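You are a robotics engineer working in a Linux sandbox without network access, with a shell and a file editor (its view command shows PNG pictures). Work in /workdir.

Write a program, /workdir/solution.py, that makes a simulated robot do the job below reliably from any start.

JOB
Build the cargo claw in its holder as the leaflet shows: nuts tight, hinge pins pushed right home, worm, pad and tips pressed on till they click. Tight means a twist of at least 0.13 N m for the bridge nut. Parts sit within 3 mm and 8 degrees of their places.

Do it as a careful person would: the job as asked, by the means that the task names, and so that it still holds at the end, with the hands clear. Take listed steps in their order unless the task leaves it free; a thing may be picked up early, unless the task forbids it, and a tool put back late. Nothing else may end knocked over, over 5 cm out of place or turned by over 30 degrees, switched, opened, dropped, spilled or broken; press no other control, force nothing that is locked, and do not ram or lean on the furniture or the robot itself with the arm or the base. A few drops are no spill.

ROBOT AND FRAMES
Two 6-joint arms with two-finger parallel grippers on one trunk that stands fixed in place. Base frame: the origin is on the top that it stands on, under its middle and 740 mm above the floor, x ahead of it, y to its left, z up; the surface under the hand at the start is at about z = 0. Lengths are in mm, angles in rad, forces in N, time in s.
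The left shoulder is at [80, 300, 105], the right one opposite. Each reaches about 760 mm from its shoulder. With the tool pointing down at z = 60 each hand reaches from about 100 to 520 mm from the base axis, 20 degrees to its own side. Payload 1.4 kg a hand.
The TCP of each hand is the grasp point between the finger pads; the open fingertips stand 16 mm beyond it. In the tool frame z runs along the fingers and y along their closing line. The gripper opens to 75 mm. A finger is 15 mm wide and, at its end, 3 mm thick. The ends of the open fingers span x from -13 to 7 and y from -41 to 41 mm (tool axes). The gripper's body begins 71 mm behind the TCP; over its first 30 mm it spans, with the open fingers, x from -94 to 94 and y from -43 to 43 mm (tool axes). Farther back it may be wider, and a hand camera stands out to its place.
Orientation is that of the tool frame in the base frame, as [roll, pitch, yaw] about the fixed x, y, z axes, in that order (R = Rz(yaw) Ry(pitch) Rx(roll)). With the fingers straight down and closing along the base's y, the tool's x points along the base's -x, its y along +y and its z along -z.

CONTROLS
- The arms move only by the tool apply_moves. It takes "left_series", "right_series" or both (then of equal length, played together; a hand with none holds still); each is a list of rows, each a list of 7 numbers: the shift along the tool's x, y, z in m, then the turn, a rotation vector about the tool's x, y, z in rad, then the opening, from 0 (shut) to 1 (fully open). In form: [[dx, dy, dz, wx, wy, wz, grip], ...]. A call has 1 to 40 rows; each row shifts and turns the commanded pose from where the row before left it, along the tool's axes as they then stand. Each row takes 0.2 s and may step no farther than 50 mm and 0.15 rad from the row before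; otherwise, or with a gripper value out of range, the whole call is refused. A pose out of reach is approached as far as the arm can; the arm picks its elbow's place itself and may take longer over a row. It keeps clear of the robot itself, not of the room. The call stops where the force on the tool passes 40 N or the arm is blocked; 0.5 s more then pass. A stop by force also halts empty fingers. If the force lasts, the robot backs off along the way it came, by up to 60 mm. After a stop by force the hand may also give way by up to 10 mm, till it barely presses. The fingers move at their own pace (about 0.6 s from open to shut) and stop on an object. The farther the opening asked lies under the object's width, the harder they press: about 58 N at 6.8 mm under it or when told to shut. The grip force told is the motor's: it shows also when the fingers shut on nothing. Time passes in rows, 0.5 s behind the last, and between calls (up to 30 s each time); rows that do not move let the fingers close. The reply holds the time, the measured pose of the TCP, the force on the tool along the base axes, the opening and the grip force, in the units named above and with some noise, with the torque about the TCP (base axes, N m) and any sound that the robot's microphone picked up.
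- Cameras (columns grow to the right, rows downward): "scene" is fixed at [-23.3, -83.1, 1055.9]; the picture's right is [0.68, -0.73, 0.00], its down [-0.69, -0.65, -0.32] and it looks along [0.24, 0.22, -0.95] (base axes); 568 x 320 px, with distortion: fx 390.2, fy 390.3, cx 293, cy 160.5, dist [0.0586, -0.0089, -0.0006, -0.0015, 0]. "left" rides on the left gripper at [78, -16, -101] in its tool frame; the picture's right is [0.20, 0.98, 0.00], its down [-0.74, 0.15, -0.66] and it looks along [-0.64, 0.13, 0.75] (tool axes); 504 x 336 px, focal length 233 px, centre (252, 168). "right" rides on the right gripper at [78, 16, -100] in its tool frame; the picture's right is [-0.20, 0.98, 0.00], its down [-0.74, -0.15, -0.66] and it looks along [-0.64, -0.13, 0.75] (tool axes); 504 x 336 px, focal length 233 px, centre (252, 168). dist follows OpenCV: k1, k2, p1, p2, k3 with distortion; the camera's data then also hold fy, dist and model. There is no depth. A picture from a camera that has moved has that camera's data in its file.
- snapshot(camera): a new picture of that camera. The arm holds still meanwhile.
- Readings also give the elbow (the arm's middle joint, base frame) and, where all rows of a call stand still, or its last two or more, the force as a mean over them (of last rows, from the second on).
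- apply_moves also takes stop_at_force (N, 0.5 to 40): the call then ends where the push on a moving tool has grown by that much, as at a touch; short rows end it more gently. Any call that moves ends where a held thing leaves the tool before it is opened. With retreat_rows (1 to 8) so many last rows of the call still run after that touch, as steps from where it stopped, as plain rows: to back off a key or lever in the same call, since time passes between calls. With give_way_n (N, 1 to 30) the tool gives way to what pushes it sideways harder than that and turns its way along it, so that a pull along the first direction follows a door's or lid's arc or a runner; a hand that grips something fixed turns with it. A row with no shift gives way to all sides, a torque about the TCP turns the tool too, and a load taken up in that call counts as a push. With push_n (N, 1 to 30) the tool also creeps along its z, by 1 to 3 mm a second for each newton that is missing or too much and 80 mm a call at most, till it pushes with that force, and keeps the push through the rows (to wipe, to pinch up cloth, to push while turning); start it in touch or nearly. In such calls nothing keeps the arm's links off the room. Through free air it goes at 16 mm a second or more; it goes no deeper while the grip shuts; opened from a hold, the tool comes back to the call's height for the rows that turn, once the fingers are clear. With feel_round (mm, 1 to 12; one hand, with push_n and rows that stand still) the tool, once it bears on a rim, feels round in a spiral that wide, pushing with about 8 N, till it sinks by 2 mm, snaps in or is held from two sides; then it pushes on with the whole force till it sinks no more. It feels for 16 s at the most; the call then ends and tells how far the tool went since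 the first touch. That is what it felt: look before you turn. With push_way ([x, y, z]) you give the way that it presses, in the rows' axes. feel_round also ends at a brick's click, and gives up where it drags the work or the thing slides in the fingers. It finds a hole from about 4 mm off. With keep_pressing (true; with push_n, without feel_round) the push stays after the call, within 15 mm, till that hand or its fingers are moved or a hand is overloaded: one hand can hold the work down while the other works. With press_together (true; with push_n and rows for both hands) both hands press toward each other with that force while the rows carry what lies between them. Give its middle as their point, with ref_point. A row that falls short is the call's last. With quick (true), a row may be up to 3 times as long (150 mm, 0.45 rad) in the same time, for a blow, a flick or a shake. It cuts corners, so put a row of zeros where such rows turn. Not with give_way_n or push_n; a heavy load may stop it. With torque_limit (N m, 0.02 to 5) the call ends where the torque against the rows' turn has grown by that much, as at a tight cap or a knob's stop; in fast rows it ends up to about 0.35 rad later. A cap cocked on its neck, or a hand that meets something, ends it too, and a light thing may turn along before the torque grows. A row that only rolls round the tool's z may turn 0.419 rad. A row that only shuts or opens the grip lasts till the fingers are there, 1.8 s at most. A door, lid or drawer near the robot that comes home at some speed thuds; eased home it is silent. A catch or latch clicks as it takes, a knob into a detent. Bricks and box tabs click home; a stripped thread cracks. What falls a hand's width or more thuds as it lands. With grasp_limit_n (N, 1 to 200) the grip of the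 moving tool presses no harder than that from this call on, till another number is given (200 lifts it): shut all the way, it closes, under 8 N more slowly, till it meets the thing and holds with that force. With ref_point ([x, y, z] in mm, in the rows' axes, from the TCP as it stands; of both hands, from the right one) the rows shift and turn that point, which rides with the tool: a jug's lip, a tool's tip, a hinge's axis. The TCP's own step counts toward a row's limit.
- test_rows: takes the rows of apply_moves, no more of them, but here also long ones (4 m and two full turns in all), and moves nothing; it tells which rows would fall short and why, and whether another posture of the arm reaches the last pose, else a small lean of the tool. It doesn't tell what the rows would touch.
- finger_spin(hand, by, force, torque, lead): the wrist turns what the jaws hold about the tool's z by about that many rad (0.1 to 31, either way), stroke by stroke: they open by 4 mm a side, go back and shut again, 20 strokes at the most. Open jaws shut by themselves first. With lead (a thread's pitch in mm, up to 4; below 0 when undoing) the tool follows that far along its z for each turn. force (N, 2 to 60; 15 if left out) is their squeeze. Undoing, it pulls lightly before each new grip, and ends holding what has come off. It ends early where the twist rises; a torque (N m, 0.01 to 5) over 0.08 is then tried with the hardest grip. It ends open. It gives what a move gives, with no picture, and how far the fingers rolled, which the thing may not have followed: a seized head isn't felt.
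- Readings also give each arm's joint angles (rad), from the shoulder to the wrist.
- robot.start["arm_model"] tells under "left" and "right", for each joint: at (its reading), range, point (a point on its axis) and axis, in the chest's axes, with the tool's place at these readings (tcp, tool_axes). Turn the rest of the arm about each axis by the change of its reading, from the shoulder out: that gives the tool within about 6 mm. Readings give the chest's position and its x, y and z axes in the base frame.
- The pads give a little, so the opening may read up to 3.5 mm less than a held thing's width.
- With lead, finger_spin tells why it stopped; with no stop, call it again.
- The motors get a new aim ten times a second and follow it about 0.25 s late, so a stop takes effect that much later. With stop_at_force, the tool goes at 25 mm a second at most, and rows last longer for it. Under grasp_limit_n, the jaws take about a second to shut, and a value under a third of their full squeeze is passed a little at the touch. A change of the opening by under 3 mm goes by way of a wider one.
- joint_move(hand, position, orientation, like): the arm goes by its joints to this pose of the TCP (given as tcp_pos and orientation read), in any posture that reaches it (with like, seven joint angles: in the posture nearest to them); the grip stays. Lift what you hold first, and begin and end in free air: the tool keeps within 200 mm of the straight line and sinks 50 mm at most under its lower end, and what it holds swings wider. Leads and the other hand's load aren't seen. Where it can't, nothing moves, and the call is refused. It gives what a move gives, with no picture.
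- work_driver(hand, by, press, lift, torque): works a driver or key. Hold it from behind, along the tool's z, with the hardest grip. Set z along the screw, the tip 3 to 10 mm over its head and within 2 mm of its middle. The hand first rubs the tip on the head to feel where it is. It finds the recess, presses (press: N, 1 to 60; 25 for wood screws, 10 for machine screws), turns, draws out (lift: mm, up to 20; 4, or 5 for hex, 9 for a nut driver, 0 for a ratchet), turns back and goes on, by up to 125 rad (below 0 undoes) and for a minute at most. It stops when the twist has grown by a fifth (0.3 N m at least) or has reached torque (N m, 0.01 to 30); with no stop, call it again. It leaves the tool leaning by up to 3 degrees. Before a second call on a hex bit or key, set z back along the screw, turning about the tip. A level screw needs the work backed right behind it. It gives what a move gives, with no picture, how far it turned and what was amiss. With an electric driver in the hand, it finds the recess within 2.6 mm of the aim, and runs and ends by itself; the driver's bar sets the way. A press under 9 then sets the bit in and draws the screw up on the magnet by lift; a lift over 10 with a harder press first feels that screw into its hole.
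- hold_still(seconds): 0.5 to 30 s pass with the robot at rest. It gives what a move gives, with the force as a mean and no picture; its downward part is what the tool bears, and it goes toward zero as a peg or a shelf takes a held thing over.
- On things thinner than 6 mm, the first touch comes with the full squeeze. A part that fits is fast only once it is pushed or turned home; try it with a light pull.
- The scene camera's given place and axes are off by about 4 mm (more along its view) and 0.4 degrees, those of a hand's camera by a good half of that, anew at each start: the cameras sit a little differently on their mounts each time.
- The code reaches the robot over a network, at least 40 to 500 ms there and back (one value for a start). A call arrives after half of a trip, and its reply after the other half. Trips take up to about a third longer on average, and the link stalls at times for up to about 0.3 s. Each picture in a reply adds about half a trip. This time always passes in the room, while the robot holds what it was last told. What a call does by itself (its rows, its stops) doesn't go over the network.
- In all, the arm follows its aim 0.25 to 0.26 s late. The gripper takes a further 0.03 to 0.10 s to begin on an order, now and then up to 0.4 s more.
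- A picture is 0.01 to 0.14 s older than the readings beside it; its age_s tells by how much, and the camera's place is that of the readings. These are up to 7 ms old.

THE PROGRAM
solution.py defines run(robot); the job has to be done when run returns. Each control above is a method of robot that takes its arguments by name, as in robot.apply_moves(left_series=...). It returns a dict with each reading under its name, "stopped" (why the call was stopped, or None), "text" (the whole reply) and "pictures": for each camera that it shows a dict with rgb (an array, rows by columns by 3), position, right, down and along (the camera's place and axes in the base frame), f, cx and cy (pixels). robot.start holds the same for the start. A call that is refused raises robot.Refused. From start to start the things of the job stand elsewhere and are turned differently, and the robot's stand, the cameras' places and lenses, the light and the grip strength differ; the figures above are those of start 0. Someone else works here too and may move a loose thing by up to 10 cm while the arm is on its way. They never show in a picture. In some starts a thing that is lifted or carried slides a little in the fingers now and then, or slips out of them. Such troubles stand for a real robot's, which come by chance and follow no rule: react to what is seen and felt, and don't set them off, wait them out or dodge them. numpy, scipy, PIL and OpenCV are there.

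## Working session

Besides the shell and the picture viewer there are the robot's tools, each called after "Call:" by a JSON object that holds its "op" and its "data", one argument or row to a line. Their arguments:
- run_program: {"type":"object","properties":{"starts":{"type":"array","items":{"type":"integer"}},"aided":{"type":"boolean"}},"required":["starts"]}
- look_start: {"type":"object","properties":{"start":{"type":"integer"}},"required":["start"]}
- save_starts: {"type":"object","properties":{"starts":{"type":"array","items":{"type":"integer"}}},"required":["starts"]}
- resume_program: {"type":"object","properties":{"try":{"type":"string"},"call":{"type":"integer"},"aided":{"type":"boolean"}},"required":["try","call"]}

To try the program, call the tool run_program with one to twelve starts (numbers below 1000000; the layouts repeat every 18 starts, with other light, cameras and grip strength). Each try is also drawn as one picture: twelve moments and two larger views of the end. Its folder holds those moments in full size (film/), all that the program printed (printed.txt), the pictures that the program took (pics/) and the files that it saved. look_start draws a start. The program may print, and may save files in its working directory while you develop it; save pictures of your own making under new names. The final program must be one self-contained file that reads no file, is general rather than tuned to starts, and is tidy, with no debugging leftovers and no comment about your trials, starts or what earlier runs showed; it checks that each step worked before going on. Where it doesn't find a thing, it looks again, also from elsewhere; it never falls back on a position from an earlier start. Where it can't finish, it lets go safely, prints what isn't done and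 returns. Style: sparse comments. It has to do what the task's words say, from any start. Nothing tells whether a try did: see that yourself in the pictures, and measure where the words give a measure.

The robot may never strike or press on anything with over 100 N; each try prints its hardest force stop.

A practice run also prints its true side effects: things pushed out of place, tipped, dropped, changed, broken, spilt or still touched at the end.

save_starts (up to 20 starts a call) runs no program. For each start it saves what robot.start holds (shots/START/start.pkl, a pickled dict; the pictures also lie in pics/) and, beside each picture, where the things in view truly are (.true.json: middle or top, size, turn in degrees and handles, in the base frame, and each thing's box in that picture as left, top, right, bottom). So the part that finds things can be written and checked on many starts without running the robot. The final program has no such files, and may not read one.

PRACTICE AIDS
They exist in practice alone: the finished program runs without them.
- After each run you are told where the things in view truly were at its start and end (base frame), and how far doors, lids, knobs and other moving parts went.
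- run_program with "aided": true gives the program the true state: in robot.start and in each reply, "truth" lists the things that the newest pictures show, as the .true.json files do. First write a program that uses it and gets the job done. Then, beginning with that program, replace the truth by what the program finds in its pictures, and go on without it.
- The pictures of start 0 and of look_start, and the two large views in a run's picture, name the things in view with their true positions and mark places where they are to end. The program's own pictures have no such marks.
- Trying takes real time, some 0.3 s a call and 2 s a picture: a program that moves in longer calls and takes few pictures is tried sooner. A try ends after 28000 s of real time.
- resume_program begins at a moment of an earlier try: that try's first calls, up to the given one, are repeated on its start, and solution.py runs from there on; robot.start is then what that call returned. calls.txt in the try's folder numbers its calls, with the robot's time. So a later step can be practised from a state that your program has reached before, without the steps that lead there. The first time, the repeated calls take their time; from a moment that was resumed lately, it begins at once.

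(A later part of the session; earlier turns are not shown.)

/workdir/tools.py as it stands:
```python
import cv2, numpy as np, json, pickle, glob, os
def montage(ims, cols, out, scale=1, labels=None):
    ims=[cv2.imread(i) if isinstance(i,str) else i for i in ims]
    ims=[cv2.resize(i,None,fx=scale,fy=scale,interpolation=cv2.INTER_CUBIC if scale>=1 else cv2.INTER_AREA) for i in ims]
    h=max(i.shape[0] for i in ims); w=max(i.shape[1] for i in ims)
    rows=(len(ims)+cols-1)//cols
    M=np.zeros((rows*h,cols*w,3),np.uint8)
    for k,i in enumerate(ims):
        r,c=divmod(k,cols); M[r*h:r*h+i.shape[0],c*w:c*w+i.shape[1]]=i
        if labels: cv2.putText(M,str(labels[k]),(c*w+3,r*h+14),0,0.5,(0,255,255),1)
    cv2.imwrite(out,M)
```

```bash
cd /workdir && cat src/h_bench.py src/i_plan.py
```

```text
# ---------------------------------------------------------------- looking about

STANCES = np.array([turn_z(way) @ turn_y(-tilt) @ pointing(roll - way, 0) for tilt in (0, 15, 30, 45, 60)
                    for way in range(0, 360, 30 if tilt else 360) for roll in range(0, 360, 20)])
CELLS = np.moveaxis(np.mgrid[0:900:10, -1000:1000:10, 0:1][..., 0], 0, -1) + np.array([5.0, 5, 0])
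NEAR, AJAR = 430, 12


class Bench:
    """The two arms, and what they know of the table."""

    def __init__(self, robot):
        self.robot, self.belief, self.rng = robot, Belief(), np.random.default_rng(1)
        self.arms = [Arm(robot, name, self.belief) for name in ("left", "right")]
        self.things, self.active, self.hands = [], None, self.arms
        self.seen, self.table, self.wood = np.zeros((3, *CELLS.shape[:2]), bool)
        sides = [arm.tool()[1, 3] for arm in self.arms]
        self.ends = [min(sides[1] - 90, -NEAR), max(sides[0] + 90, NEAR)]

    def all(self, kind):
        return [thing for thing in self.things if thing.kind is kind]

    def loose(self, kind):
        return [thing for thing in self.all(kind) if thing.parent is None]

    def surroundings(self):
        """Solids that stand for the camera pole, the arms' feet and all that has not been seen to be bare table."""
        solids = [rod(52, 0, 1000)] + [rod(60, 0, 150, *arm.link.base[:2]) for arm in self.arms]
        solids += [box(-300, 900, -1000, self.ends[0], 0, 1000), box(-300, 900, self.ends[1], 1000, 0, 1000)]
        if not (self.all(HOLDER) and self.all(RACK)):
            solids.append(box(150, NEAR, -1000, 1000, 0, 112))
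        free = self.table | (CELLS[..., 0] < NEAR)
        for thing in self.all(HOLDER) + self.all(RACK):
            V = apply(thing.pose(), thing.shape.V)[:, 1::-1] - CELLS[0, 0, 1::-1]
            free |= grown(cv2.fillConvexPoly(np.uint8(free) * 0, cv2.convexHull(np.int32(V / 10)), 1), 2)
        free = grown(grown(free, 4), -4)
        fronts = 10 * np.argmin(np.vstack([free[:, ::2] & free[:, 1::2], np.zeros(100, bool)]), axis=0)
        return solids + [box(x, 900, y, y + 20, 0, 255) for x, y in zip(fronts, range(-1000, 1000, 20))]

    def terrain(self, arm, without=None, ghosts=()):
        """What an arm must keep clear of, less one thing and with some (kind, pose) that are not there yet."""
        items = [(thing.kind, thing.pose()) for thing in self.things if thing not in (without, arm.held)]
        solids = [apply(T, V) for kind, T in [*items, *ghosts] for V, _ in kind.shape.solids]
        other = self.arms[arm is self.arms[0]]
        q = self.parked(other)
        links = other.link.points(q)[1:, None] + 1.2 * LINK_GIRTH
        solids += [apply(other.tool(q), hand_points(AJAR)), links.reshape(-1, 3)]
        return Terrain(self.surroundings() + solids)

    def load_points(self, arm, width):
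        points = hand_points(width)[::2]
        return np.vstack([points, apply(arm.held.local(), arm.held.kind.points)]) if arm.held else points

    def parked(self, arm):
        return np.array([0.15 * np.sign(arm.link.base[1]), -0.45, 1.25, 1.6, 0, 0])

    def use(self, arm):
        """Parks the arm that worked last, if it is not this one."""
        if self.active not in (None, arm):
            self.travel(self.active, self.parked(self.active), AJAR)
        self.active = arm

    def travel(self, arm, goal, opening=None):
        self.use(arm)
        legs = self.terrain(arm).route(arm, goal, self.load_points(arm, max(arm.width, opening or 0)), self.rng)
        log("  travel", arm.name, [float(c) for _, c in legs])  #dev
        for k, (q, clear) in enumerate(legs):
            late = k == 0 and len(legs) > 1 and clear < 20
            if not arm.follow([q], np.interp(clear, [2.5, 20], [70, 220]), None if late else opening, int(q is legs[-1][0])):
                raise Setback("the arm was stopped on its way")

    def wake(self):
        """Raises both hands, and lets each camera learn its mount from the sight of its jaws."""
        for arm in self.arms:
            rise = arm.link.solve(moved(arm.link.pose(arm.q), 70 * UP))
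            parked = self.parked(arm)
            arm.follow([arm.within_limits(rise), np.r_[rise[0], parked[1:]]], rest=0)
            arm.follow([parked], rest=0)
            for opening in (arm.WIDEST, 40, AJAR):
                arm.wait(2, opening)
                View(arm, self.things).measure_jaws()

    def look(self, arm):
        """Takes a picture and learns what it shows of the table."""
        view = View(arm, self.things)
        view.study()
        eye = view.arm.camera()[0]
        P = apply(inv(eye), CELLS.reshape(-1, 3)).reshape(CELLS.shape)
        uv, covered, far = view.pic.project(P), view.covered(), norm(P, axis=2)
        shown = view.pic.inside(uv) & (P[..., 2] > 0) & (far < 1.75 * eye[2, 3])
        u, v = np.round(uv[shown]).astype(int).T
        self.table[shown] |= ~covered[v, u] & (view.pic.tints[v, u] == 0)
        self.wood[shown] |= grown(RACK.key[view.pic.tints] & ~covered, -2)[v, u]
        if view.sure() == bool(self.all(HOLDER)):
            plain = ~grown(view.covered(()), 12)[v, u] & view.pic.inside(uv[shown], 18)
            self.seen[shown] |= plain & (far[shown] < 470) & (far[shown] > 1.05 * eye[2, 3])
        rows = CELLS[0, self.table[:60].sum(0) > 8, 1].tolist()
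        self.ends = [min([self.ends[0], *rows]), max([self.ends[1], *rows])]
        return view

    def look_at(self, point, distance, arms=None, unlike=()):
        """Looks at a point from above, if possible not from the directions in unlike. Returns the view, or None."""
        choices = []
        for arm in arms or self.hands:
            spot = apply(arm.lens, distance * unit([0, -0.2, 1]))
            poses = frame(STANCES[:, :3, :3], point - STANCES[:, :3, :3] @ spot)
            Q = arm.joints_for(poses)
            keep = arm.link.room(Q) > 0.08
            keep[keep] = self.terrain(arm).around(arm, Q[keep], self.load_points(arm, arm.width), 3) >= 20
            for q, eye in zip(Q[keep], poses[keep] @ arm.lens):
                sight = unit(point - eye[:3, 3])
                cost = (angle(sight, -UP) / 30) ** 2 + 0.5 * norm((q - arm.q) * [1, 1, 1, 1, 1, 0.5]) + abs(q[4]) / 2
                cost += 1.5 * (arm is not self.active) + sum(max(0, 4 - angle(sight, old) / 10) for old in unlike)
                choices.append((cost, arm, q, sight))
        if not choices:
            return None
        _, arm, q, sight = min(choices, key=lambda choice: choice[0])
        self.travel(arm, q, None if arm.held else AJAR)
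        view = self.look(arm)
        view.sight = sight
        return view

    def search(self, centre, done):
        """Looks over the unseen table, outward from centre, until done(). Tells whether that came about."""
        reach, off = np.min([norm(CELLS - arm.link.base, axis=2) for arm in self.hands], 0), norm((CELLS - centre)[..., :2], axis=2)
        within = (reach < 640) & (reach > 90) & (norm(CELLS, axis=2) > 60) & (CELLS[..., 0] < 640) & (off < 700)
        aimed = np.zeros_like(self.seen)
        while not done():
            wanted = ~self.seen * (CELLS[..., 1] > self.ends[0] - 60) * (CELLS[..., 1] < self.ends[1] + 60)
            wanted = within / (1 + (off / 300) ** 2) * (wanted + 30 * self.wood * (not self.all(RACK)))
            gain = cv2.GaussianBlur(wanted, (0, 0), 8, borderType=cv2.BORDER_CONSTANT) * (wanted > 0) * ~aimed
            if gain.max() < 0.004:
                return False
            spot = CELLS.reshape(-1, 3)[gain.argmax()]
            aimed |= norm(CELLS - spot, axis=2) < 70
            view = any(self.look_at(spot, distance) for distance in (310, 400, 230))
            log("search", spot, view, "%.3f" % gain.max(), len(self.things))  #dev
        return True

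    def look_round(self, point, distances, arms=None, done=lambda: False):
        """Looks at a point from one side after another, until done(). Returns the number of looks."""
        sights = []
        for distance in distances:
            view = None if done() else self.look_at(point, distance, arms, sights)
            sights += [view.sight] if view else []
        return len(sights)

    def survey(self):
        """Finds the holder and the rack, gauges both arms on the holder, then finds the parts."""
        for _ in range(2):
            self.seen[:] = False
            self.search(np.array([300.0, 0, 0]), lambda: self.all(HOLDER) and self.all(RACK))
        if not (self.all(HOLDER) and self.all(RACK)):
            raise Setback("the holder or the rack was not found")
        self.holder, self.rack = self.all(HOLDER)[0], self.all(RACK)[0]
        self.hands = [arm for arm in sorted(self.arms, key=lambda arm: arm is not self.active)
                      if self.look_round(self.holder.centre(), (200, 260, 200), [arm]) > 1]
        self.look_round(self.rack.centre(), (290, 250, 330, 290), done=lambda: len(self.all(FINGER)) == FINGER.count)
        self.search(self.holder.centre(), lambda: all(len(self.all(kind)) >= kind.count for kind in PARTS))
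# ---------------------------------------------------------------- choosing grips

Stance = namedtuple("Stance", "cost turn out")
Move = namedtuple("Move", "cost arm part seat hold width out")
WIDE, LOOSE, HOVER = 14, 5, 10


class Seat:
    """Where the hand leaves a part: its pose on a parent, how far its nose goes in on the way there,
    and how far it then sinks by itself."""

    def __init__(self, kind, parent, T, entry, clicks=False, sinks=0, way=-UP, nose=(0, 0, 0), turns=None):
        self.kind, self.parent, self.T, self.entry, self.clicks, self.sinks = kind, parent, T, entry, clicks, sinks
        self.axis, self.nose, self.part = np.array(way, float), np.array(nose, float), None
        self.turns = kind.turns if turns is None else turns

    def pose(self):
        return self.parent.pose() @ self.T if self.parent else self.T

    def way(self):
        return self.pose()[:3, :3] @ self.axis


class Planner(Bench):
    """Chooses arms, grips and the order of like parts."""

    def ease(self, arm, terrain, poses, points):
        """A cost for each tool pose that grows near the joints' ends and near obstacles."""
        Q = arm.joints_for(poses)
        room, cost = arm.link.room(Q), np.full(len(Q), np.inf)
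        ok = room > 0.035
        clear = terrain.around(arm, Q[ok], points)
        cost[ok] = np.where(clear > 0, 0.12 / room[ok] + 3.5 / np.maximum(clear, 1) + 0.5 * Q[ok, 4] ** 2, np.inf)
        return cost

    def stances(self, arm, terrain, kind, W, turns, grips, opening, lift):
        """For each grip, the best way to stand at a part at W, to move it by lift, and to leave it."""
        poses = (W @ turns @ grips[:, None]).reshape(-1, 4, 4)
        points, body = hand_points(opening)[::2], apply(W, kind.shape.V)
        cost = self.ease(arm, terrain, poses, points)
        for share in (1, 0.5):
            ok = np.isfinite(cost)
            cost[ok] = np.maximum(cost[ok], 0.6 * self.ease(arm, terrain, moved(poses[ok], share * lift), points))
        leaving, outs = np.full(len(poses), np.inf), np.zeros((len(poses), 3))
        for slant in (0, 0.5, 1, 2):
            ok = np.flatnonzero(np.isfinite(cost) & (leaving > 0.4 + slant / 2))
            ways = (1 - slant) * UP - slant * poses[ok, :3, 2]
            ways /= norm(ways, axis=1)[:, None]
            tip = np.einsum("nij,nj->ni", apply(poses[ok], points), ways).min(1)
            out = ways * ((ways @ body.T).max(1) - tip + 9)[:, None]
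            effort = np.max([self.ease(arm, terrain, moved(poses[ok], share * out), points) for share in (0.3, 0.65, 1)], 0)
            effort = 0.3 * effort + slant / 2 + norm(out, axis=1) / 200
            better = effort < leaving[ok]
            leaving[ok[better]], outs[ok[better]] = effort[better], out[better]
        near = norm(apply(poses, HAND_BODY[::8])[..., :2] - arm.link.base[:2], axis=2).min(1)
        cost += leaving + np.clip((130 - near) / 30, 0, 3)
        for name, T in self.barred:
            if name == arm.name:
                cost[(abs(poses - T)[:, :3] < [0.2, 0.2, 0.2, 12]).all((1, 2))] = np.inf
        cost, outs = cost.reshape(len(grips), -1), outs.reshape(len(grips), -1, 3)
        return [Stance(cost[g, k], turns[k], outs[g, k]) for g, k in enumerate(cost.argmin(1))]

    def lift(self, part):
        return UP * (HOVER + 22 if part.kind is FINGER else 22)

    def moves(self, parts, seats, ghosts=()):
        """The best move of each part to each seat."""
        kind = seats[0].kind
        best = {}
        for arm, width in itertools.product(self.hands, np.unique(kind.widths)):
            grips, costs = kind.grips[kind.widths == width], kind.costs[kind.widths == width]
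            picks = [self.stances(arm, self.terrain(arm, part), kind, part.pose(), kind.turns, grips, width + WIDE,
                                  self.lift(part)) for part in parts]
            for seat in seats:
                terrain = self.terrain(arm, None, [(kind, other.pose()) for other in ghosts if other is not seat])
                puts = self.stances(arm, terrain, kind, seat.pose(), seat.turns, grips, width + LOOSE,
                                    -seat.way() * (seat.entry + HOVER))
                for part, pick in zip(parts, picks):
                    total = costs + [a.cost + 1.5 * b.cost for a, b in zip(pick, puts)] + 0.3 * (arm is not self.active)
                    g = total.argmin()
                    move = Move(total[g], arm, part, seat, pick[g].turn @ grips[g], width, pick[g].out)
                    best[part, seat] = min(best.get((part, seat), move), move, key=lambda move: move.cost)
        return best

    def next_pair(self, parts, seats):
        """Shares out the parts among the seats; returns the pair that would be hardest to do last."""
        cost = {pair: min(move.cost, 40) for pair, move in self.moves(parts, seats, seats).items()}
        shares = [list(zip(chosen, order)) for chosen in itertools.combinations(parts, min(len(parts), len(seats)))
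                  for order in itertools.permutations(seats, len(chosen))]
        log("  costs", np.array([[cost[p, s] for s in seats] for p in parts]).round(1).tolist())  #dev
        return max(min(shares, key=lambda pairs: sum(cost[pair] ** 2 for pair in pairs)), key=cost.get)

    def allowed(self, move):
        T = move.part.pose() @ move.hold
        if move.arm.admits(move.arm.joints_for(T)):
            return True
        self.barred.append((move.arm.name, T))
        return False

    def plan(self, part, seat):
        """The best move of a part to a seat that the robot allows, or None."""
        for _ in range(10):
            move = self.moves([part], [seat])[part, seat]
            if np.isinf(move.cost) or self.allowed(move):
                return None if np.isinf(move.cost) else move

    def spots(self, kind):
        """Seats on bare table, the roomiest and handiest first."""
        taken = np.vstack([apply(thing.pose(), thing.shape.V)[::3, :2] for thing in self.things if not thing.parent])
        plate = apply(self.holder.pose(), surface(HOLDER.shape.solids[:1], 20))[:, :2]
        cells = CELLS[::2, ::2][(self.table & (CELLS[..., 0] > 110) & (CELLS[..., 0] < NEAR - 30))[::2, ::2]]
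        room = norm(cells[:, None, :2] - np.vstack([taken, plate]), axis=2).min(1) - kind.radius
        reach = np.max([norm(cells - arm.link.base, axis=1) for arm in self.hands], 0)
        worth, seats = np.where(room > 22, np.minimum(room, 60) - reach / 5, -np.inf), []
        while np.isfinite(worth.max()) and len(seats) < 12:
            spot = cells[worth.argmax()]
            worth[norm(cells - spot, axis=1) < 70] = -np.inf
            headings = (0,) if kind.round else range(0, 360 // len(kind.turns) if kind is not PIN else 360, 60)
            seats += [Seat(kind, None, shift(*spot) @ turn_z(heading) @ kind.rests[0], 0) for heading in headings]
        return seats

    def relay(self, part, seat, stops):
        """The move to the best of some stops on the way to a seat, with the cost of both legs."""
        probes = [Thing(Belief(), part.kind, stop.pose(), 0) for stop in stops]
        first, second = self.moves([part], stops), self.moves(probes, [seat])
        costs = [first[part, stop].cost + second[probe, seat].cost for stop, probe in zip(stops, probes)]
        log("  relay", np.round(costs, 1))  #dev
        move = self.plan(part, stops[np.argmin(costs)]) if np.isfinite(min(costs)) else None
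        return move and move._replace(cost=min(costs))
```

```bash
cd /workdir && cat src/j_hand.py src/k_job.py lib.py solution.py lg v.py
```

```text
# ---------------------------------------------------------------- picking and placing

class Handler(Planner):
    """Takes parts up and brings them into their seats."""

    def go(self, arm, goal, speed, rest=1, opening=None):
        """Moves along a straight line."""
        path = arm.line(goal)
        if arm.link.room(path).min() < -0.03 or not arm.follow(path, speed, opening, rest):
            raise Setback("the hand did not get through")

    def unsettle(self, part, mm, deg):
        """Allows for the part having slid between the jaws."""
        A = adjoint(inv(part.local()) @ shift(*PINCH))
        cov = A @ spread([mm, 0.15 * mm, mm], [0.4 * deg, deg, 0.4 * deg]) @ A.T
        if part.kind.round:
            cov[5] = cov[:, 5] = 0
        self.belief.loosen(part.block, cov)

    def check_grip(self, arm):
        if arm.held and arm.width < arm.held.width - 5.5:
            part, arm.held = arm.held, None
            self.things.remove(part)
            self.lost = part.centre()
            raise Setback(f"the {part.kind.name} slipped out")

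    def sight(self, arm, seat=None):
        """Measures the held part, and what its seat belongs to."""
        self.check_grip(arm)
        view, part = View(arm, self.things), arm.held
        self.unsettle(part, 0.15, 0.3)
        fit = view.measure(part, surprise=3.5)
        for mm, deg in ((2, 5), (5, 12)):
            if not fit.good:
                self.unsettle(part, mm, deg)
                fit = view.measure(part)
        fits = [(part, fit)]  #dev
        for thing in [self.holder] + [t for t in self.things if isinstance(t.parent, Thing)] if seat else []:
            if view.sees(thing, 1):
                fits.append((thing, view.measure(thing, surprise=4.5)))
        show(view, fits)  #dev
        if not fit.good:
            raise Setback(f"the {part.kind.name} cannot be made out in the hand")
        return view

    def pick(self, move):
        arm, part = move.arm, move.part
        goal, opening = lambda: part.pose() @ move.hold, move.width + WIDE
        planned = part.centre()
        self.travel(arm, arm.joints_for(moved(goal(), move.out)), opening)
        arm.wait(1, opening)
        view = self.look(arm)
        if part in self.things and not view.measure(part).good:
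            self.things.remove(part)
            view.study()
        if part not in self.things or norm(part.centre() - planned) > 8:
            self.lost = planned
            raise Setback(f"the {part.kind.name} is not where it was")
        if norm((arm.tool() - moved(goal(), move.out))[:2, 3]) > 3:
            self.go(arm, moved(goal(), move.out), 60, 0)
        self.go(arm, moved(goal(), 2 * unit(move.out)), 50, 2)
        for _ in range(3):
            view = View(arm, self.things)
            fit = view.measure(part)
            show(view, [(part, fit)])  #dev
            if not fit.good:
                self.go(arm, moved(arm.tool(), move.out), 60)
                raise Setback(f"the {part.kind.name} was lost from sight")
            before = arm.q
            if arm.settle(goal(), PINCH, 1.0, 1.0, deg=2.0, tries=3) and before is arm.q:
                break
        log("  at grip", untwist(inv(goal() @ shift(*PINCH)) @ arm.tool() @ shift(*PINCH)) * [1, 1, 1, 57, 57, 57])  #dev
        hold = part.pose() @ move.hold
        error = untwist(inv(arm.tool() @ shift(*PINCH)) @ hold @ shift(*PINCH)) * [1, 0, 1, 0, 1, 0]
        lift = self.lift(part)
        arm.wait(2, 0)
        log("  closed", arm.width, arm.squeeze, arm.force)  #dev
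        if not -5 < arm.width - move.width < 2:
            arm.wait(2, opening)
            self.go(arm, moved(arm.tool(), move.out), 60)
            raise Setback(f"the jaws missed the {part.kind.name}")
        part.put(arm, shift(*PINCH) @ twist(error) @ shift(*-PINCH) @ inv(move.hold), 1e-8 * np.eye(6))
        part.width, arm.held = move.width, part
        if part.seat:
            part.seat.part = part.seat = None
        self.unsettle(part, 1.0, 1.5)
        self.sight(arm)
        self.go(arm, moved(arm.tool(), lift), 45, 2)
        self.sight(arm)

    def target(self, part, seat, turn, back):
        """The tool's pose that has the held part so far back from its seat."""
        return moved(seat.pose() @ turn, -back * seat.way()) @ inv(part.local())

    def offset(self, part, seat):
        """How far the part's nose has yet to go, and how far it is off the line."""
        d = apply(seat.pose(), seat.nose) - apply(part.pose(), seat.nose)
        return d @ seat.way(), (d @ seat.way()) * seat.way() - d

    def carry(self, arm, seat):
        """Brings the held part before its seat. Returns the stance for it."""
        part, terrain = arm.held, self.terrain(arm)
        stance, = self.stances(arm, terrain, part.kind, seat.pose(), seat.turns, inv(part.local())[None], part.width + LOOSE,
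                               -seat.way() * (seat.entry + HOVER))
        if np.isinf(stance.cost):
            raise Setback(f"the {part.kind.name} cannot be seated as it is held")
        backs = seat.entry + HOVER + np.arange(0, 50, 5)
        Q = arm.joints_for(np.array([self.target(part, seat, stance.turn, back) for back in backs]))
        Q = Q[np.cumprod(arm.link.room(Q) > 0.03) > 0]
        clear = terrain.around(arm, Q, self.load_points(arm, arm.width))
        k = np.argmax(np.minimum(clear, 10) * np.cumprod(clear > 0))
        log("  carry", "%.1f" % stance.cost, Q[k], clear, stance.out)  #dev
        self.travel(arm, Q[k])
        arm.wait()
        self.sight(arm, seat)
        if norm(self.offset(part, seat)[1]) > 2.5:
            self.go(arm, self.target(part, seat, stance.turn, backs[k]), 40, 0)
        return stance

    def align(self, arm, seat, turn, back, bias):
        part = arm.held
        self.go(arm, moved(self.target(part, seat, turn, back + 1), bias), 35, 2)
        for _ in range(4):
            self.sight(arm, seat)
            before, goal = arm.q, moved(self.target(part, seat, turn, back), bias)
            log("  align", self.offset(part, seat), np.degrees(rotvec(goal[:3, :3] @ arm.tool()[:3, :3].T)))  #dev
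            if arm.settle(goal, apply(part.local(), seat.nose), 0.45, 1.5, seat.way(), 1.5, 4) and before is arm.q:
                break

    def shove(self, arm, seat, newtons):
        """Presses the held part along its way. Returns how far it has yet to go."""
        part = arm.held
        arm.push(newtons * seat.way(), apply(part.local(), seat.nose))
        self.check_grip(arm)
        log("  shove", newtons, self.offset(part, seat), arm.force, arm.clicks)  #dev
        return self.offset(part, seat)[0]

    def enter(self, arm, seat, turn):
        """Gets the held part's nose into its seat."""
        part, depth = arm.held, min(5, seat.entry)
        blind = seat.pose()[:3, 3] - arm.camera()[0][:3, 3]
        blind = unit(blind - seat.way() * (blind @ seat.way()))
        across = np.cross(blind, seat.way())
        for along, aside in ((0, 0), (0, 0), (1, 0), (-1, 0), (0, 1), (0, -1), (2, 0), (-2, 0)):
            self.align(arm, seat, turn, seat.entry + 2.5, along * blind + aside * across)
            left, off = self.offset(part, seat)
            log("  aligned", left, off, "blind %.2f" % (off @ blind), arm.force)  #dev
            self.go(arm, moved(arm.tool(), seat.way() * (left - seat.entry + depth)), 15, 2)
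            left = self.offset(part, seat)[0]
            log("  went", self.offset(part, seat), arm.force)  #dev
            if left > seat.entry - 3.2:
                left = self.shove(arm, seat, 5)
            self.sight(arm, seat)
            left, off = self.offset(part, seat)
            log("  in?", left, off, "blind %.2f" % (off @ blind))  #dev
            if left < seat.entry - 2.2 and norm(off) < 2:
                return
            arm.relax()
            self.go(arm, moved(arm.tool(), -seat.way() * 6), 30, 0)
        raise Setback(f"the {part.kind.name} does not go in")

    def drive(self, arm, seat):
        """Takes an entered part all the way home."""
        part, clicks = arm.held, arm.clicks
        while (left := self.offset(part, seat)[0]) > 3:
            self.go(arm, moved(arm.tool(), seat.way() * min(left, 7)), 25)
            log("  drive", self.offset(part, seat), arm.force)  #dev
            if left - self.offset(part, seat)[0] < 2:
                break
        for newtons in () if seat.sinks else (6, 11, 17, 24, 31):
            left = self.shove(arm, seat, newtons)
            if arm.clicks > clicks if seat.clicks else left < 1:
                break
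        self.unsettle(part, 0.7, 1)
        self.sight(arm, seat)
        log("  home", self.offset(part, seat))  #dev

    def release(self, arm, seat, stance):
        part = arm.held
        arm.relax()
        arm.wait(2, part.width + LOOSE)
        arm.held = None
        part.put(seat.parent, moved(seat.T, -seat.sinks * UP) @ stance.turn, spread(0.5, 1) if not part.kind.round else spread(0.5, [1, 1, 0.01]))
        seat.part, part.seat = part, seat
        self.go(arm, moved(arm.tool(), stance.out), 50, 2)
        view = View(arm, self.things)
        fits = [(self.holder, view.measure(self.holder))]
        self.belief.loosen(part.block, spread(1, [2, 2, 0.01 if part.kind.round else 2]))
        fits.append((part, view.measure(part)))
        show(view, fits)  #dev
        log("  released", part.kind.name, fits[1][1].good, self.belief.x[part.block] * [1, 1, 1, 57, 57, 57], tell(self, part))  #dev
# ---------------------------------------------------------------- the job

class Job(Handler):
    def __init__(self, robot):
        super().__init__(robot)
        self.barred, self.lost = [], None

    def find(self, kind):
        if self.lost is not None:
            self.look_round(self.lost * [1, 1, 0], (280, 330), done=lambda: len(self.all(kind)) >= kind.count)
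        for _ in range(2):
            if not self.search(self.holder.centre() if self.lost is None else self.lost, lambda: len(self.all(kind)) >= kind.count):
                self.seen[:] = False
        self.lost = None
        if not self.loose(kind):
            raise Setback(f"no {kind.name} was found")

    def transfer(self, move):
        arm, seat = move.arm, move.seat
        log("MOVE %.0f" % self.robot.clock, seat.kind.name, arm.name, "%.1f" % move.cost, move.part.centre().round(), "->", seat.pose()[:3, 3].round(), "lean %.0f" % angle(move.hold[:3, 2], -UP), apply(move.hold, PINCH), move.out)  #dev
        self.pick(move)
        stance = self.carry(arm, seat)
        if not seat.entry:
            self.go(arm, self.target(arm.held, seat, stance.turn, 0), 25, 2)
            self.shove(arm, seat, 2)
        elif seat.kind is NUT:
            self.align(arm, seat, stance.turn, seat.entry + 2.5, np.zeros(3))
            self.go(arm, moved(arm.tool(), seat.way() * 7), 15, 2)
            self.shove(arm, seat, 3)
            self.sight(arm, seat)
            log("  nut", self.offset(arm.held, seat), arm.q)
            arm.relax()
            for k in range(3):
                r = self.robot.finger_spin(hand=arm.name, by=12, force=15, torque=0.2, lead=1.5)
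                arm.read(r); arm.aim = arm.q.copy()
                log("  spin", r["clock"], r["stopped"], notes(r["text"]), self.offset(arm.held, seat), arm.q, arm.width)
                if r["stopped"]: break
        else:
            self.enter(arm, seat, stance.turn)
            self.drive(arm, seat)
        self.release(arm, seat, stance)

    def fill(self, seats):
        kind = seats[0].kind
        for _ in range(3 * len(seats) + 2):
            empty = [seat for seat in seats if not seat.part]
            if not empty:
                return [seat.part for seat in seats]
            try:
                self.find(kind)
                parts = self.loose(kind)
                part, seat = self.next_pair(parts, empty) if len(empty) > 1 else (parts[0], empty[0])
                move = self.plan(part, seat)
                if not move or move.cost > 14:
                    stops = [other for other in empty if other is not seat] if kind is FINGER else self.spots(kind)
                    detour = stops and self.relay(part, seat, stops)
                    if detour and (not move or detour.cost < move.cost):
                        self.transfer(detour)
                        move = self.plan(part, seat)
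                if not move:
                    raise RuntimeError("no plan")
                self.transfer(move)
                checkpoint(self)  #dev
            except Setback as setback:
                log("SETBACK", setback)  #dev
                if any(arm.held for arm in self.arms):
                    raise

    def build(self):
        holder = self.holder
        servo, = self.fill([Seat(SERVO, holder, shift(z=26.65), 8, sinks=12)])
        worm, = self.fill([Seat(WORM, servo, shift(z=37.5), 6.5, True)])
        self.fill([Seat(BUSH, worm, shift(z=21.1), 10.9)])
        bridge, = self.fill([Seat(BRIDGE, holder, shift(z=77), 21.65)])
        self.fill([Seat(NUT, holder, shift(x, 0, 88.3), 10.35) for x in (-STUD, STUD)])
        self.fill([Seat(PAD, bridge, shift(z=11.5), 6.5, True)])
        fingers = self.fill([Seat(FINGER, holder, clevis @ shift(HINGE[0], 0, 51.6), 22) for clevis in CLEVISES])
        rolls = np.array([turn @ turn_x(deg) for turn in PIN.turns for deg in (0, -4, 4)])
        self.fill([Seat(PIN, holder, clevis @ shift(HINGE[0], -12.9, HINGE[2]) @ turn_z(90), 22.5, way=(1, 0, 0), nose=(22.5, 0, 0), turns=rolls)
                   for clevis in CLEVISES])
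        self.fill([Seat(TIP, finger, shift(5, 0, 91), 10, True) for finger in fingers])
import glob,os,sys,pickle,time
sys.path.insert(0,'/workdir')
for _f in sorted(glob.glob('/workdir/src/*.py')): exec(compile(open(_f).read(),_f,'exec'))
from tools import montage
np.set_printoptions(precision=2,suppress=True,linewidth=170)
def draw(pic,lines,k=3,win=None,gam=0.7):
    im=pic.rgb[:,:,::-1]
    if win is None: win=(0,0,504,336)
    x0,y0,w,h=win
    M=np.array([[k,0,-k*x0+(k-1)/2],[0,k,-k*y0+(k-1)/2]],float)
    o=cv2.warpAffine(im,M,(int(w*k),int(h*k)),flags=cv2.INTER_CUBIC); o=(255*np.clip(o/230.,0,1)**gam).astype(np.uint8)
    for uv,c in lines:
        for i,p in enumerate(uv):
            q=M@[p[0],p[1],1]
            if abs(q).max()>1e4: continue
            cc=c if isinstance(c,tuple) else ((0,200,0) if c[i]>0.3 else (0,0,255))
            cv2.circle(o,(int(q[0]*8),int(q[1]*8)),8,cc,-1,cv2.LINE_AA,3)
    return o
def fituv(f): return (f.line.pic.project(apply(f.T,f.line.X)),f.w)
class Fake:
    def __init__(s,n): s.start=pickle.load(open(f'/workdir/shots/{n}/start.pkl','rb'))
DOWN=np.diag([-1,1,-1.])
def lean(a,t,p=(0,0,0),roll=0): return frame((turn_z(a)@turn_y(-t)@turn_z(roll))[:3,:3]@DOWN,p)
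def which(robot):
    p=robot.start['pictures']['scene']['position']
    return int(np.argmin([np.linalg.norm(pickle.load(open(f'/workdir/shots/{s}/start.pkl','rb'))['pictures']['scene']['position']-p) for s in range(18)]))
def notes(t): return [l for l in t.split('\n') if l.strip() and not any(l.startswith(k) for k in ('clock','left_','right_','chest')) and 'allow a turn' not in l]
LOG=open('log.txt','w') if 'runs' in os.getcwd() else sys.stdout
def log(*a): print(*a,file=LOG,flush=True)
RECORD=[]
class Spy:
    "wraps the robot: keeps the last truth"
    def __init__(s,robot): s.r=robot; s.start=robot.start; s.Refused=robot.Refused; s.truth=robot.start.get('truth'); s.clock=0; s.calls=0
    def __getattr__(s,k):
        f=getattr(s.r,k)
        def g(*a,**kw):
            r=f(*a,**kw); s.calls+=1; s.last=r; s.clock=r.get('clock',s.clock)
            if k=='snapshot': s.truth=r.get('truth')
            return r
        return g
def record(v,b,**kw):
    A=v.arm; os.makedirs('mine',exist_ok=True); j=os.path.abspath('mine/%03d.png'%len(RECORD)); cv2.imwrite(j,v.pic.rgb[:,:,::-1],[cv2.IMWRITE_PNG_COMPRESSION,1])
    RECORD.append(dict(h=A.name,png=j,f=v.pic.f,c=v.pic.centre+0.5,q=[a.q.copy() for a in b.arms],way=A.way.copy(),w=[a.width for a in b.arms],truth=b.robot.truth,C=A.camera()[0],**kw))
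def replay(b,r):
    for a,q,w in zip(b.arms,r['q'],r['w']): a.note(a.link.pose(q)); a.width=w
    A=b.arms[r['h']=='right']; A.way=r['way'].copy()
    return A,Picture(dict(rgb=rgb_of(r),f=r['f'],cx=r['c'][0],cy=r['c'][1]))
def refine(builder,P,obs,fixed=(),iters=4,psig=3.0,wide=2.0,verbose=True):
    """obs: list of dict(pic,T,T0,cov,others). joint fit of parameters and poses"""
    keys=[k for k in P if k not in fixed]; P=dict(P); P0=dict(P)
    for it in range(iters):
        sh=Shape(builder(P)); dV=[]
        for k in keys:
            Q=dict(P); Q[k]+=0.01; dV.append((np.vstack([V for V,_ in builder(Q)])-sh.V)/0.01)
        dV=np.array(dV); A=np.eye(len(keys))/psig**2; b=np.array([(P0[k]-P[k]) for k in keys])/psig**2; sc=[]
        for o in obs:
            f=Fit(o['pic'],sh,o['T0'],o['cov'],o.get('others',()),o['T'],(wide if it<iters-2 else 1.2,),step=o.get('step',2.5))
            o['T']=f.T; o['fit']=f; l=f.line; sc.append(f.score)
            if f.count<6: continue
            r,w,J=l.match(f.T,wide*0.7 if it<iters-2 else 0.8)
            e=sh.ends[l.edge]; dX=dV[:,e[:,0]]*(1-l.t)[None,:,None]+dV[:,e[:,1]]*l.t[None,:,None]
            K=np.einsum('knj,nj->nk',dX,J[:,:3]); pr=inv(o['cov'])
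            Hjj=J.T@(J*w[:,None])+pr; Hjk=J.T@(K*w[:,None]); gj=J.T@(w*r)-pr@untwist(inv(o['T0'])@f.T)
            A+=K.T@(K*w[:,None])-Hjk.T@np.linalg.solve(Hjj,Hjk); b+=K.T@(w*r)-Hjk.T@np.linalg.solve(Hjj,gj)
        d=np.linalg.solve(A,b)
        for k,x in zip(keys,d): P[k]+=x
    sd=np.sqrt(np.diag(inv(A)))
    if verbose: print('score',np.mean(sc).round(3),', '.join('%s=%.2f'%(k,P[k])+('?' if s>0.25 else '') for k,s in zip(keys,sd)))
    return P
def G(p): return type('o',(),p)
SH={'bearing bridge':'bridge','bridge nut':'nut','bronze bush':'bush','claw servo':'servo','hinge pin':'pin','palm pad':'pad','rubber tip':'tip','toothed finger':'finger','worm gear':'worm'}
def tpose(t):
    "pose of my model from a truth entry (upright things)"
    n=SH[t['name']]; c=t['centre']; y=t['yaw']; T=shift(c[0],c[1],t['foot_top_z'][0])
    if n=='servo': return T@turn_z(y+90)@shift(0,-10.1)
    if n=='finger': return T@turn_z(y)@shift(1.3)
    if n=='bridge': return T@turn_z(y+90)
    if n=='pin': return shift(*c)@turn_z(y+90)@shift(1)
    return T@turn_z(y)
class Rec:
    def __init__(s,d): s.start=pickle.load(open(d+'/start.pkl','rb')); s.rec=pickle.load(open(d+'/rec.pkl','rb'))
    def truths(s):
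        T={}
        for r in s.rec:
            for t in r['truth'] or []:
                if t['name'] in SH: T[(t['name'],tuple(t['centre']))]=t
        return [T[k] for k in sorted(T)]
DBG=[]
def spy_views(b):
    "record every view"
    old=View.__init__
    def init(v,arm,things,pic=None):
        old(v,arm,things,pic)
        if pic is None: record(v,b,tag=sys._getframe(1).f_code.co_name,clock=b.robot.clock)
    View.__init__=init
def truth_error(b,TR):
    o=[]
    for th in b.things:
        m=[t for t in TR if SH.get(t['name'])==th.kind.name and norm(tpose(t)[:3,3]-th.pose()[:3,3])<25]
        if m:
            e=tpose(m[0])[:3,3]-th.pose()[:3,3]; dy=0 if th.kind.round else wrap(yaw_of(tpose(m[0]))-yaw_of(th.pose()),360/len(th.kind.turns) if th.kind is not PIN else 360)
            if norm(e)>3.5 or abs(dy)>4: o.append('%s e%.0f y%.0f'%(th.kind.name,norm(e),dy))
        else: o.append('%s@%s/%.0f'%(th.kind.name,th.pose()[:2,3].round().astype(int),yaw_of(th.pose())))
    return ' '.join(o)
def dump(b,name='bench.pkl'):
    r=b.robot; b.robot=None
    for a in b.arms: a.robot=None
    class P(pickle.Pickler):
        def persistent_id(s,o):
            if isinstance(o,Kind): return ('k',o.name)
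            if isinstance(o,Shape):
                for k in KINDS.values():
                    if k.shape is o: return ('s',k.name)
    P(open(name,'wb')).dump(b); b.robot=r
    for a in b.arms: a.robot=r
def undump(name,robot=None):
    class U(pickle.Unpickler):
        def persistent_load(s,p): return KINDS[p[1]] if p[0]=='k' else KINDS[p[1]].shape
    b=U(open(name,'rb')).load(); b.robot=robot
    for a in b.arms: a.robot=robot
    return b
KINDS={k.name:k for k in PARTS+[HOLDER,RACK]}
SHOWN=[0]
def show(view,fits):
    "log the fits of a view and keep a picture of them"
    SHOWN[0]+=1; n=len(RECORD)-1
    log('    #%d'%n,' '.join('%s:%.2f/%.1f%s'%(t.kind.name,f.score,f.surprise,'' if f.good else '!') for t,f in fits), (untwist(inv(shift(*PINCH))@fits[0][0].local())[:3] if isinstance(fits[0][0].parent,Arm) else ''))
    if RECORD: RECORD[-1]['fits']=[(t.kind.name,f.T,f.good,f.line.pic.project(apply(f.T,f.line.X)).astype(np.float32),getattr(f,'w',np.zeros(len(f.line))).astype(np.float32)) for t,f in fits]; RECORD[-1]['items']=[(t.kind.name,inv(view.arm.camera()[0])@t.pose()) for t in view.things]; RECORD[-1]['lens']=view.arm.lens_pose()
def tell(b,part):
    m=[t for t in getattr(b.robot,'truth',None) or [] if SH.get(t['name'])==part.kind.name and norm(t['centre']-part.centre())<25]
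    return [{k:t[k] for k in ('centre','yaw','foot_top_z')} for t in m]
def checkpoint(b):
    if 'runs' in os.getcwd():
        n=b.robot.calls; dump(b,'bench%d.pkl'%n); log('CHECKPOINT',n,b.robot.clock,'cpu %.0f'%time.process_time()); pickle.dump(RECORD,open('rec.pkl','wb'))

def rgb_of(r): return cv2.imread(r['png'])[:,:,::-1].copy() if isinstance(r['png'],str) else cv2.imdecode(r['png'],1)
def pic_of(r): return Picture(dict(rgb=rgb_of(r),f=r['f'],cx=r['c'][0],cy=r['c'][1]))
import sys; sys.path.insert(0,'/workdir')
from lib import *
import traceback
def run(robot):
    robot=Spy(robot); b=Job(robot); pickle.dump(robot.start,open('start.pkl','wb')); spy_views(b)
    try:
        b.wake(); b.survey(); dump(b)
        log('SURVEY',robot.clock,[a.name for a in b.hands],b.ends,{k.name:len(b.all(k)) for k in PARTS if len(b.all(k))!=k.count},truth_error(b,[t for r in RECORD for t in r['truth'] or []]))
        b.build()
    except Exception: log(traceback.format_exc()[-600:], [notes(a.text) for a in b.arms])
    log('END',robot.clock,len(RECORD),time.process_time())
    pickle.dump(RECORD,open('rec.pkl','wb')); dump(b,'end.pkl')
#!/bin/bash
# lg run from [n] [extra-exclude]
f=$(ls -d runs/$1)/log.txt
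sed -n "/$2/,\$p" $f | grep -v -E "^search|^  align \(|^    #|^  travel${4:+|$4}" | sed -E "s/np.float64//g; s/array//g; s/([0-9]\.[0-9])[0-9]+/\1/g; s/[][(),']/ /g; s/ +/ /g; s/-0\. /0 /g" | cut -c1-${W:-170} | head -${3:-60}
"v.py run idx,idx,.. [zoom]: pictures with fitted outlines about the held part"
from lib import *
d=glob.glob('runs/'+sys.argv[1])[0]; R=pickle.load(open(d+'/rec.pkl','rb')); r0=float(sys.argv[3]) if len(sys.argv)>3 else 70; ims=[]
for i in sys.argv[2].split(','):
    plain=i.endswith('p'); i=int(i.rstrip('p')); r=R[i]; pic=pic_of(r); F=r.get('fits',[])
    F0=[f for f in F if f[0]!='holder']
    c=pic.project(apply(F0[0][1],KINDS[F0[0][0]].middle)) if F0 and r0<160 else pic.centre
    im=draw(pic,[] if plain else [(f[3],f[4]) for f in F],190/r0,(c[0]-r0,c[1]-r0,2*r0,2*r0))[:378,:378].copy() if r0<160 else draw(pic,[] if plain else [(f[3],f[4]) for f in F],1.5)
    cv2.putText(im,str(i),(5,20),0,0.7,(0,0,255),2); ims.append(im)
n=min(len(ims),4 if r0<160 else 2)
while len(ims)%n: ims.append(0*ims[0])
cv2.imwrite('v/a.png',np.vstack([np.hstack(ims[k:k+n]) for k in range(0,len(ims),n)]))
```

```bash
cd /workdir && ls runs/011_start0 runs/011_start0/film | head -60; ./lg 011_start0 SURVEY 70; echo ------; ./lg 011_start1 SURVEY 30
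```

```text
runs/011_start0:
bench.pkl
bench249.pkl
calls.txt
end.pkl
film
film.png
log.txt
mine
pics
printed.txt
rec.pkl
solution.py
start.pkl

runs/011_start0/film:
00_0s.png
01_24s.png
02_50s.png
03_105s.png
04_147s.png
05_188s.png
06_236s.png
07_298s.png
08_372s.png
09_513s.png
10_634s.png
11_762s.png
SURVEY 411.0 left right -495.0 995.0 { finger : 3} holder@ 324 133 /0 pin e4 y-1 pin e5 y-1 pin e4 y-1 pin e4 y-1 tip@ 326 -217 /36 rack@ 370 353 /165
MOVE 411 servo left 7.8 155. 51. 22. -> 324. 133. 27. lean 20 0. 15. 34. 0. 0. 26.4 
 at grip 0.1 -0.1 -0.6 0.1 0.5 -0.2 
 closed 19.0 58.3 0.6 -1.1 0.1 
 carry 4.4 -0.4 0. 1.5 1.3 0.3 1.0 2.5 2.5 2.5 2.5 2.5 2.5 2.5 5. 10. 10. 0. 0. 26.2 
 aligned 9.7 -0.8 0.5 0. blind -0.6 -0.5 0.1 0.1 
 went 6.7 -1.0 0.6 0. -0.1 0.9 5.8 
 shove 5 6.2 -1.1 1.2 0. 0.8 -1.6 6.9 0
 in? 6.6 -1.0 1.0 0. blind -1.1
 aligned 9.9 -0.4 0.2 0. blind -0.3 0.8 -0.2 -0.5 
 went 6.5 -0.5 0.2 0. 0.5 -0.7 4.9 
 shove 5 6.0 -1.1 0.5 0. 0.8 -0.3 8.5 0
 in? 6.5 -0.7 0.2 0. blind -0.3
 aligned 10.0 0.0 -1.1 0 blind 1.1 0.9 -0.2 -0.8 
 went 4.0 -0.6 -0.9 0 0.1 -0.6 -0.2 
 in? 4.0 -0.9 -0.8 0 blind 0.7
 drive -0.2 -0.6 -1. 0 0.2 -0.5 0.7 
 home -0.3 -0.6 -0.5 0 
 released servo True 0.5 -0.2 0.2 -0.7 0.3 0.6 { centre : 326.0 144.0 36.0 yaw : -90.0 foot_top_z : 14.0 58.0 } 
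CHECKPOINT 249 524.7 cpu 32
MOVE 525 worm left 2.5 205. -103. 16. -> 325. 134. 52. lean 15 0. 0. 13. 0. 0. 35.1 
 at grip 0.4 0.1 0.6 0.3 -0.3 -0.3 
 closed 22.0 58.6 -1.1 0.2 0.2 
 carry 1.2 -0.6 -0.0 1.6 1.1 -0.1 -0.6 5. 5. 5. 5. 10. 10. 10. 10. 10. 10. 0. 0. 36.3 
 aligned 8.7 -0.1 0.1 0.0 blind -0.1 0.6 -0.5 0.9 
 went 4.4 -0.8 0.8 0.0 0. -0.8 0.8 
 shove 5 1.2 -2.3 1.4 0.1 1.6 -2. 2.8 0
 in? 1.7 -1.9 0.8 0.1 blind -1.8
 aligned 8.7 0.0 0.1 0. blind 0.0 -0.5 1.1 -0.2 
 went 7.2 0.6 -0.2 -0.0 -0.8 -0.6 7.4 
 shove 5 6.7 0.1 -0.6 -0.0 0.6 -0.5 8.6 0
 in? 7.5 0.8 -0.3 -0.0 blind 0.7
 aligned 8.1 1.0 -0.0 -0.0 blind 1.0 0.7 0.6 -0.4 
 went 7.8 1.3 -0.2 -0.0 0.3 0. 6.8 
 shove 5 7.5 0.9 -0.4 -0.0 0.1 -0.6 7.4 0
 in? 7.8 1.2 -0.2 -0.0 blind 1.1
 aligned 8.2 -0.9 0.1 0.0 blind -0.9 -0.7 0.5 -0.4 
 went 7.1 -0.3 -0.0 0.0 0.9 -0.3 6.9 
 shove 5 6.5 -0.9 -0.4 0.0 0.6 -0.4 7.6 0
 in? 7.6 -0.4 -0.2 0.0 blind -0.4
 aligned 8.7 0.1 1.0 0.0 blind 0.3 0.5 0.9 -0.3 
 went 8.1 0.6 0.7 -0.0 -0.2 -0.9 6.8 
 shove 5 7.4 0.4 0.7 -0.0 0.1 0.3 7.2 0
 in? 8.1 0.5 0.7 -0.0 blind 0.6
 aligned 8.8 0.2 -0.6 -0.0 blind 0.1 0. -0.1 -0.3 
 went 8.4 0.6 -1. -0.0 -0.8 -0.6 7.4 
 shove 5 7.6 0.0 -1.2 -0.0 -0.5 0.1 7. 0
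 in? 8.3 0.5 -0.9 -0.0 blind 0.4
 aligned 9.1 1.8 0.3 -0.1 blind 1.9 0.5 0.6 -0.8 
 went 8.5 1.7 0.0 -0.1 -0.1 -0.6 7.6 
 shove 5 7.6 1.4 -0.2 -0.1 0.9 -0.5 7. 0
 in? 7.5 1.4 -0.1 -0.1 blind 1.4
 aligned 9.2 -1.3 0.1 0.1 blind -1.3 0.5 0.5 0.7 
 went 8.3 -1.1 0.1 0.1 1.1 -0.4 7.2 
 shove 5 7.9 -1.5 0.0 0.1 0.6 -0.7 7.6 0
 in? 8.7 -1.0 0.0 0.1 blind -1.0
SETBACK the worm does not go in
 in run
 b.build 
 ~~~~~~~^^
 File "/workdir/src/k_job.py" line 72 in build
 worm = self.fill Seat WORM servo shift z=37.5 6.5 True 
 ~~~~~~~~~^^^^^^^^^^^^^^^^^^^^^^^^^^^^^^^^^^^^^^^^^^^^^^^
 File "/workdir/src/k_job.py" line 62 in fill
 self.transfer move 
 ~~~~~~~~~~~~~^^^^^^
 File "/workdir/src/k_job.py" line 39 in transfer
 self.enter arm seat stance.turn 
 ~~~~~~~~~~^^^^^^^^^^^^^^^^^^^^^^^^
 File "/workdir/src/j_hand.py" line 160 in enter
------
SURVEY 115.6 right -985.0 525.0 {} rack@ 376 -143 /156 holder@ 326 -370 /1 worm e4 y0 pin e5 y-1 pin e4 y-1 pin e5 y-1 pin e5 y-1 servo e5 y-1 pad e5 y0 bridge e4 y-0 nut
MOVE 116 servo right 8.8 103. -521. 22. -> 326. -370. 27. lean 5 0. 5. 34. 0. 0. 25.4 
 at grip -0.4 0.4 -0.2 -0.3 0.4 0.2 
 closed 19.2 54.4 -0.7 0.7 4.1 
SETBACK the servo cannot be seated as it is held
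in run
 b.build 
 ~~~~~~~^^
 File "/workdir/src/k_job.py" line 71 in build
 servo = self.fill Seat SERVO holder shift z=26.6 8 sinks=12 
 ~~~~~~~~~^^^^^^^^^^^^^^^^^^^^^^^^^^^^^^^^^^^^^^^^^^^^^^^^^^^^
 File "/workdir/src/k_job.py" line 62 in fill
 self.transfer move 
 ~~~~~~~~~~~~~^^^^^^
 File "/workdir/src/k_job.py" line 22 in transfer
 stance = self.carry arm seat 
 File "/workdir/src/j_hand.py" line 106 in carry
 raise Setback f"the {part.kind.name} cannot be seated as it is held" 
lib.Setback: the servo cannot be seated as it is held
 
END 128.3 37 13.2
```

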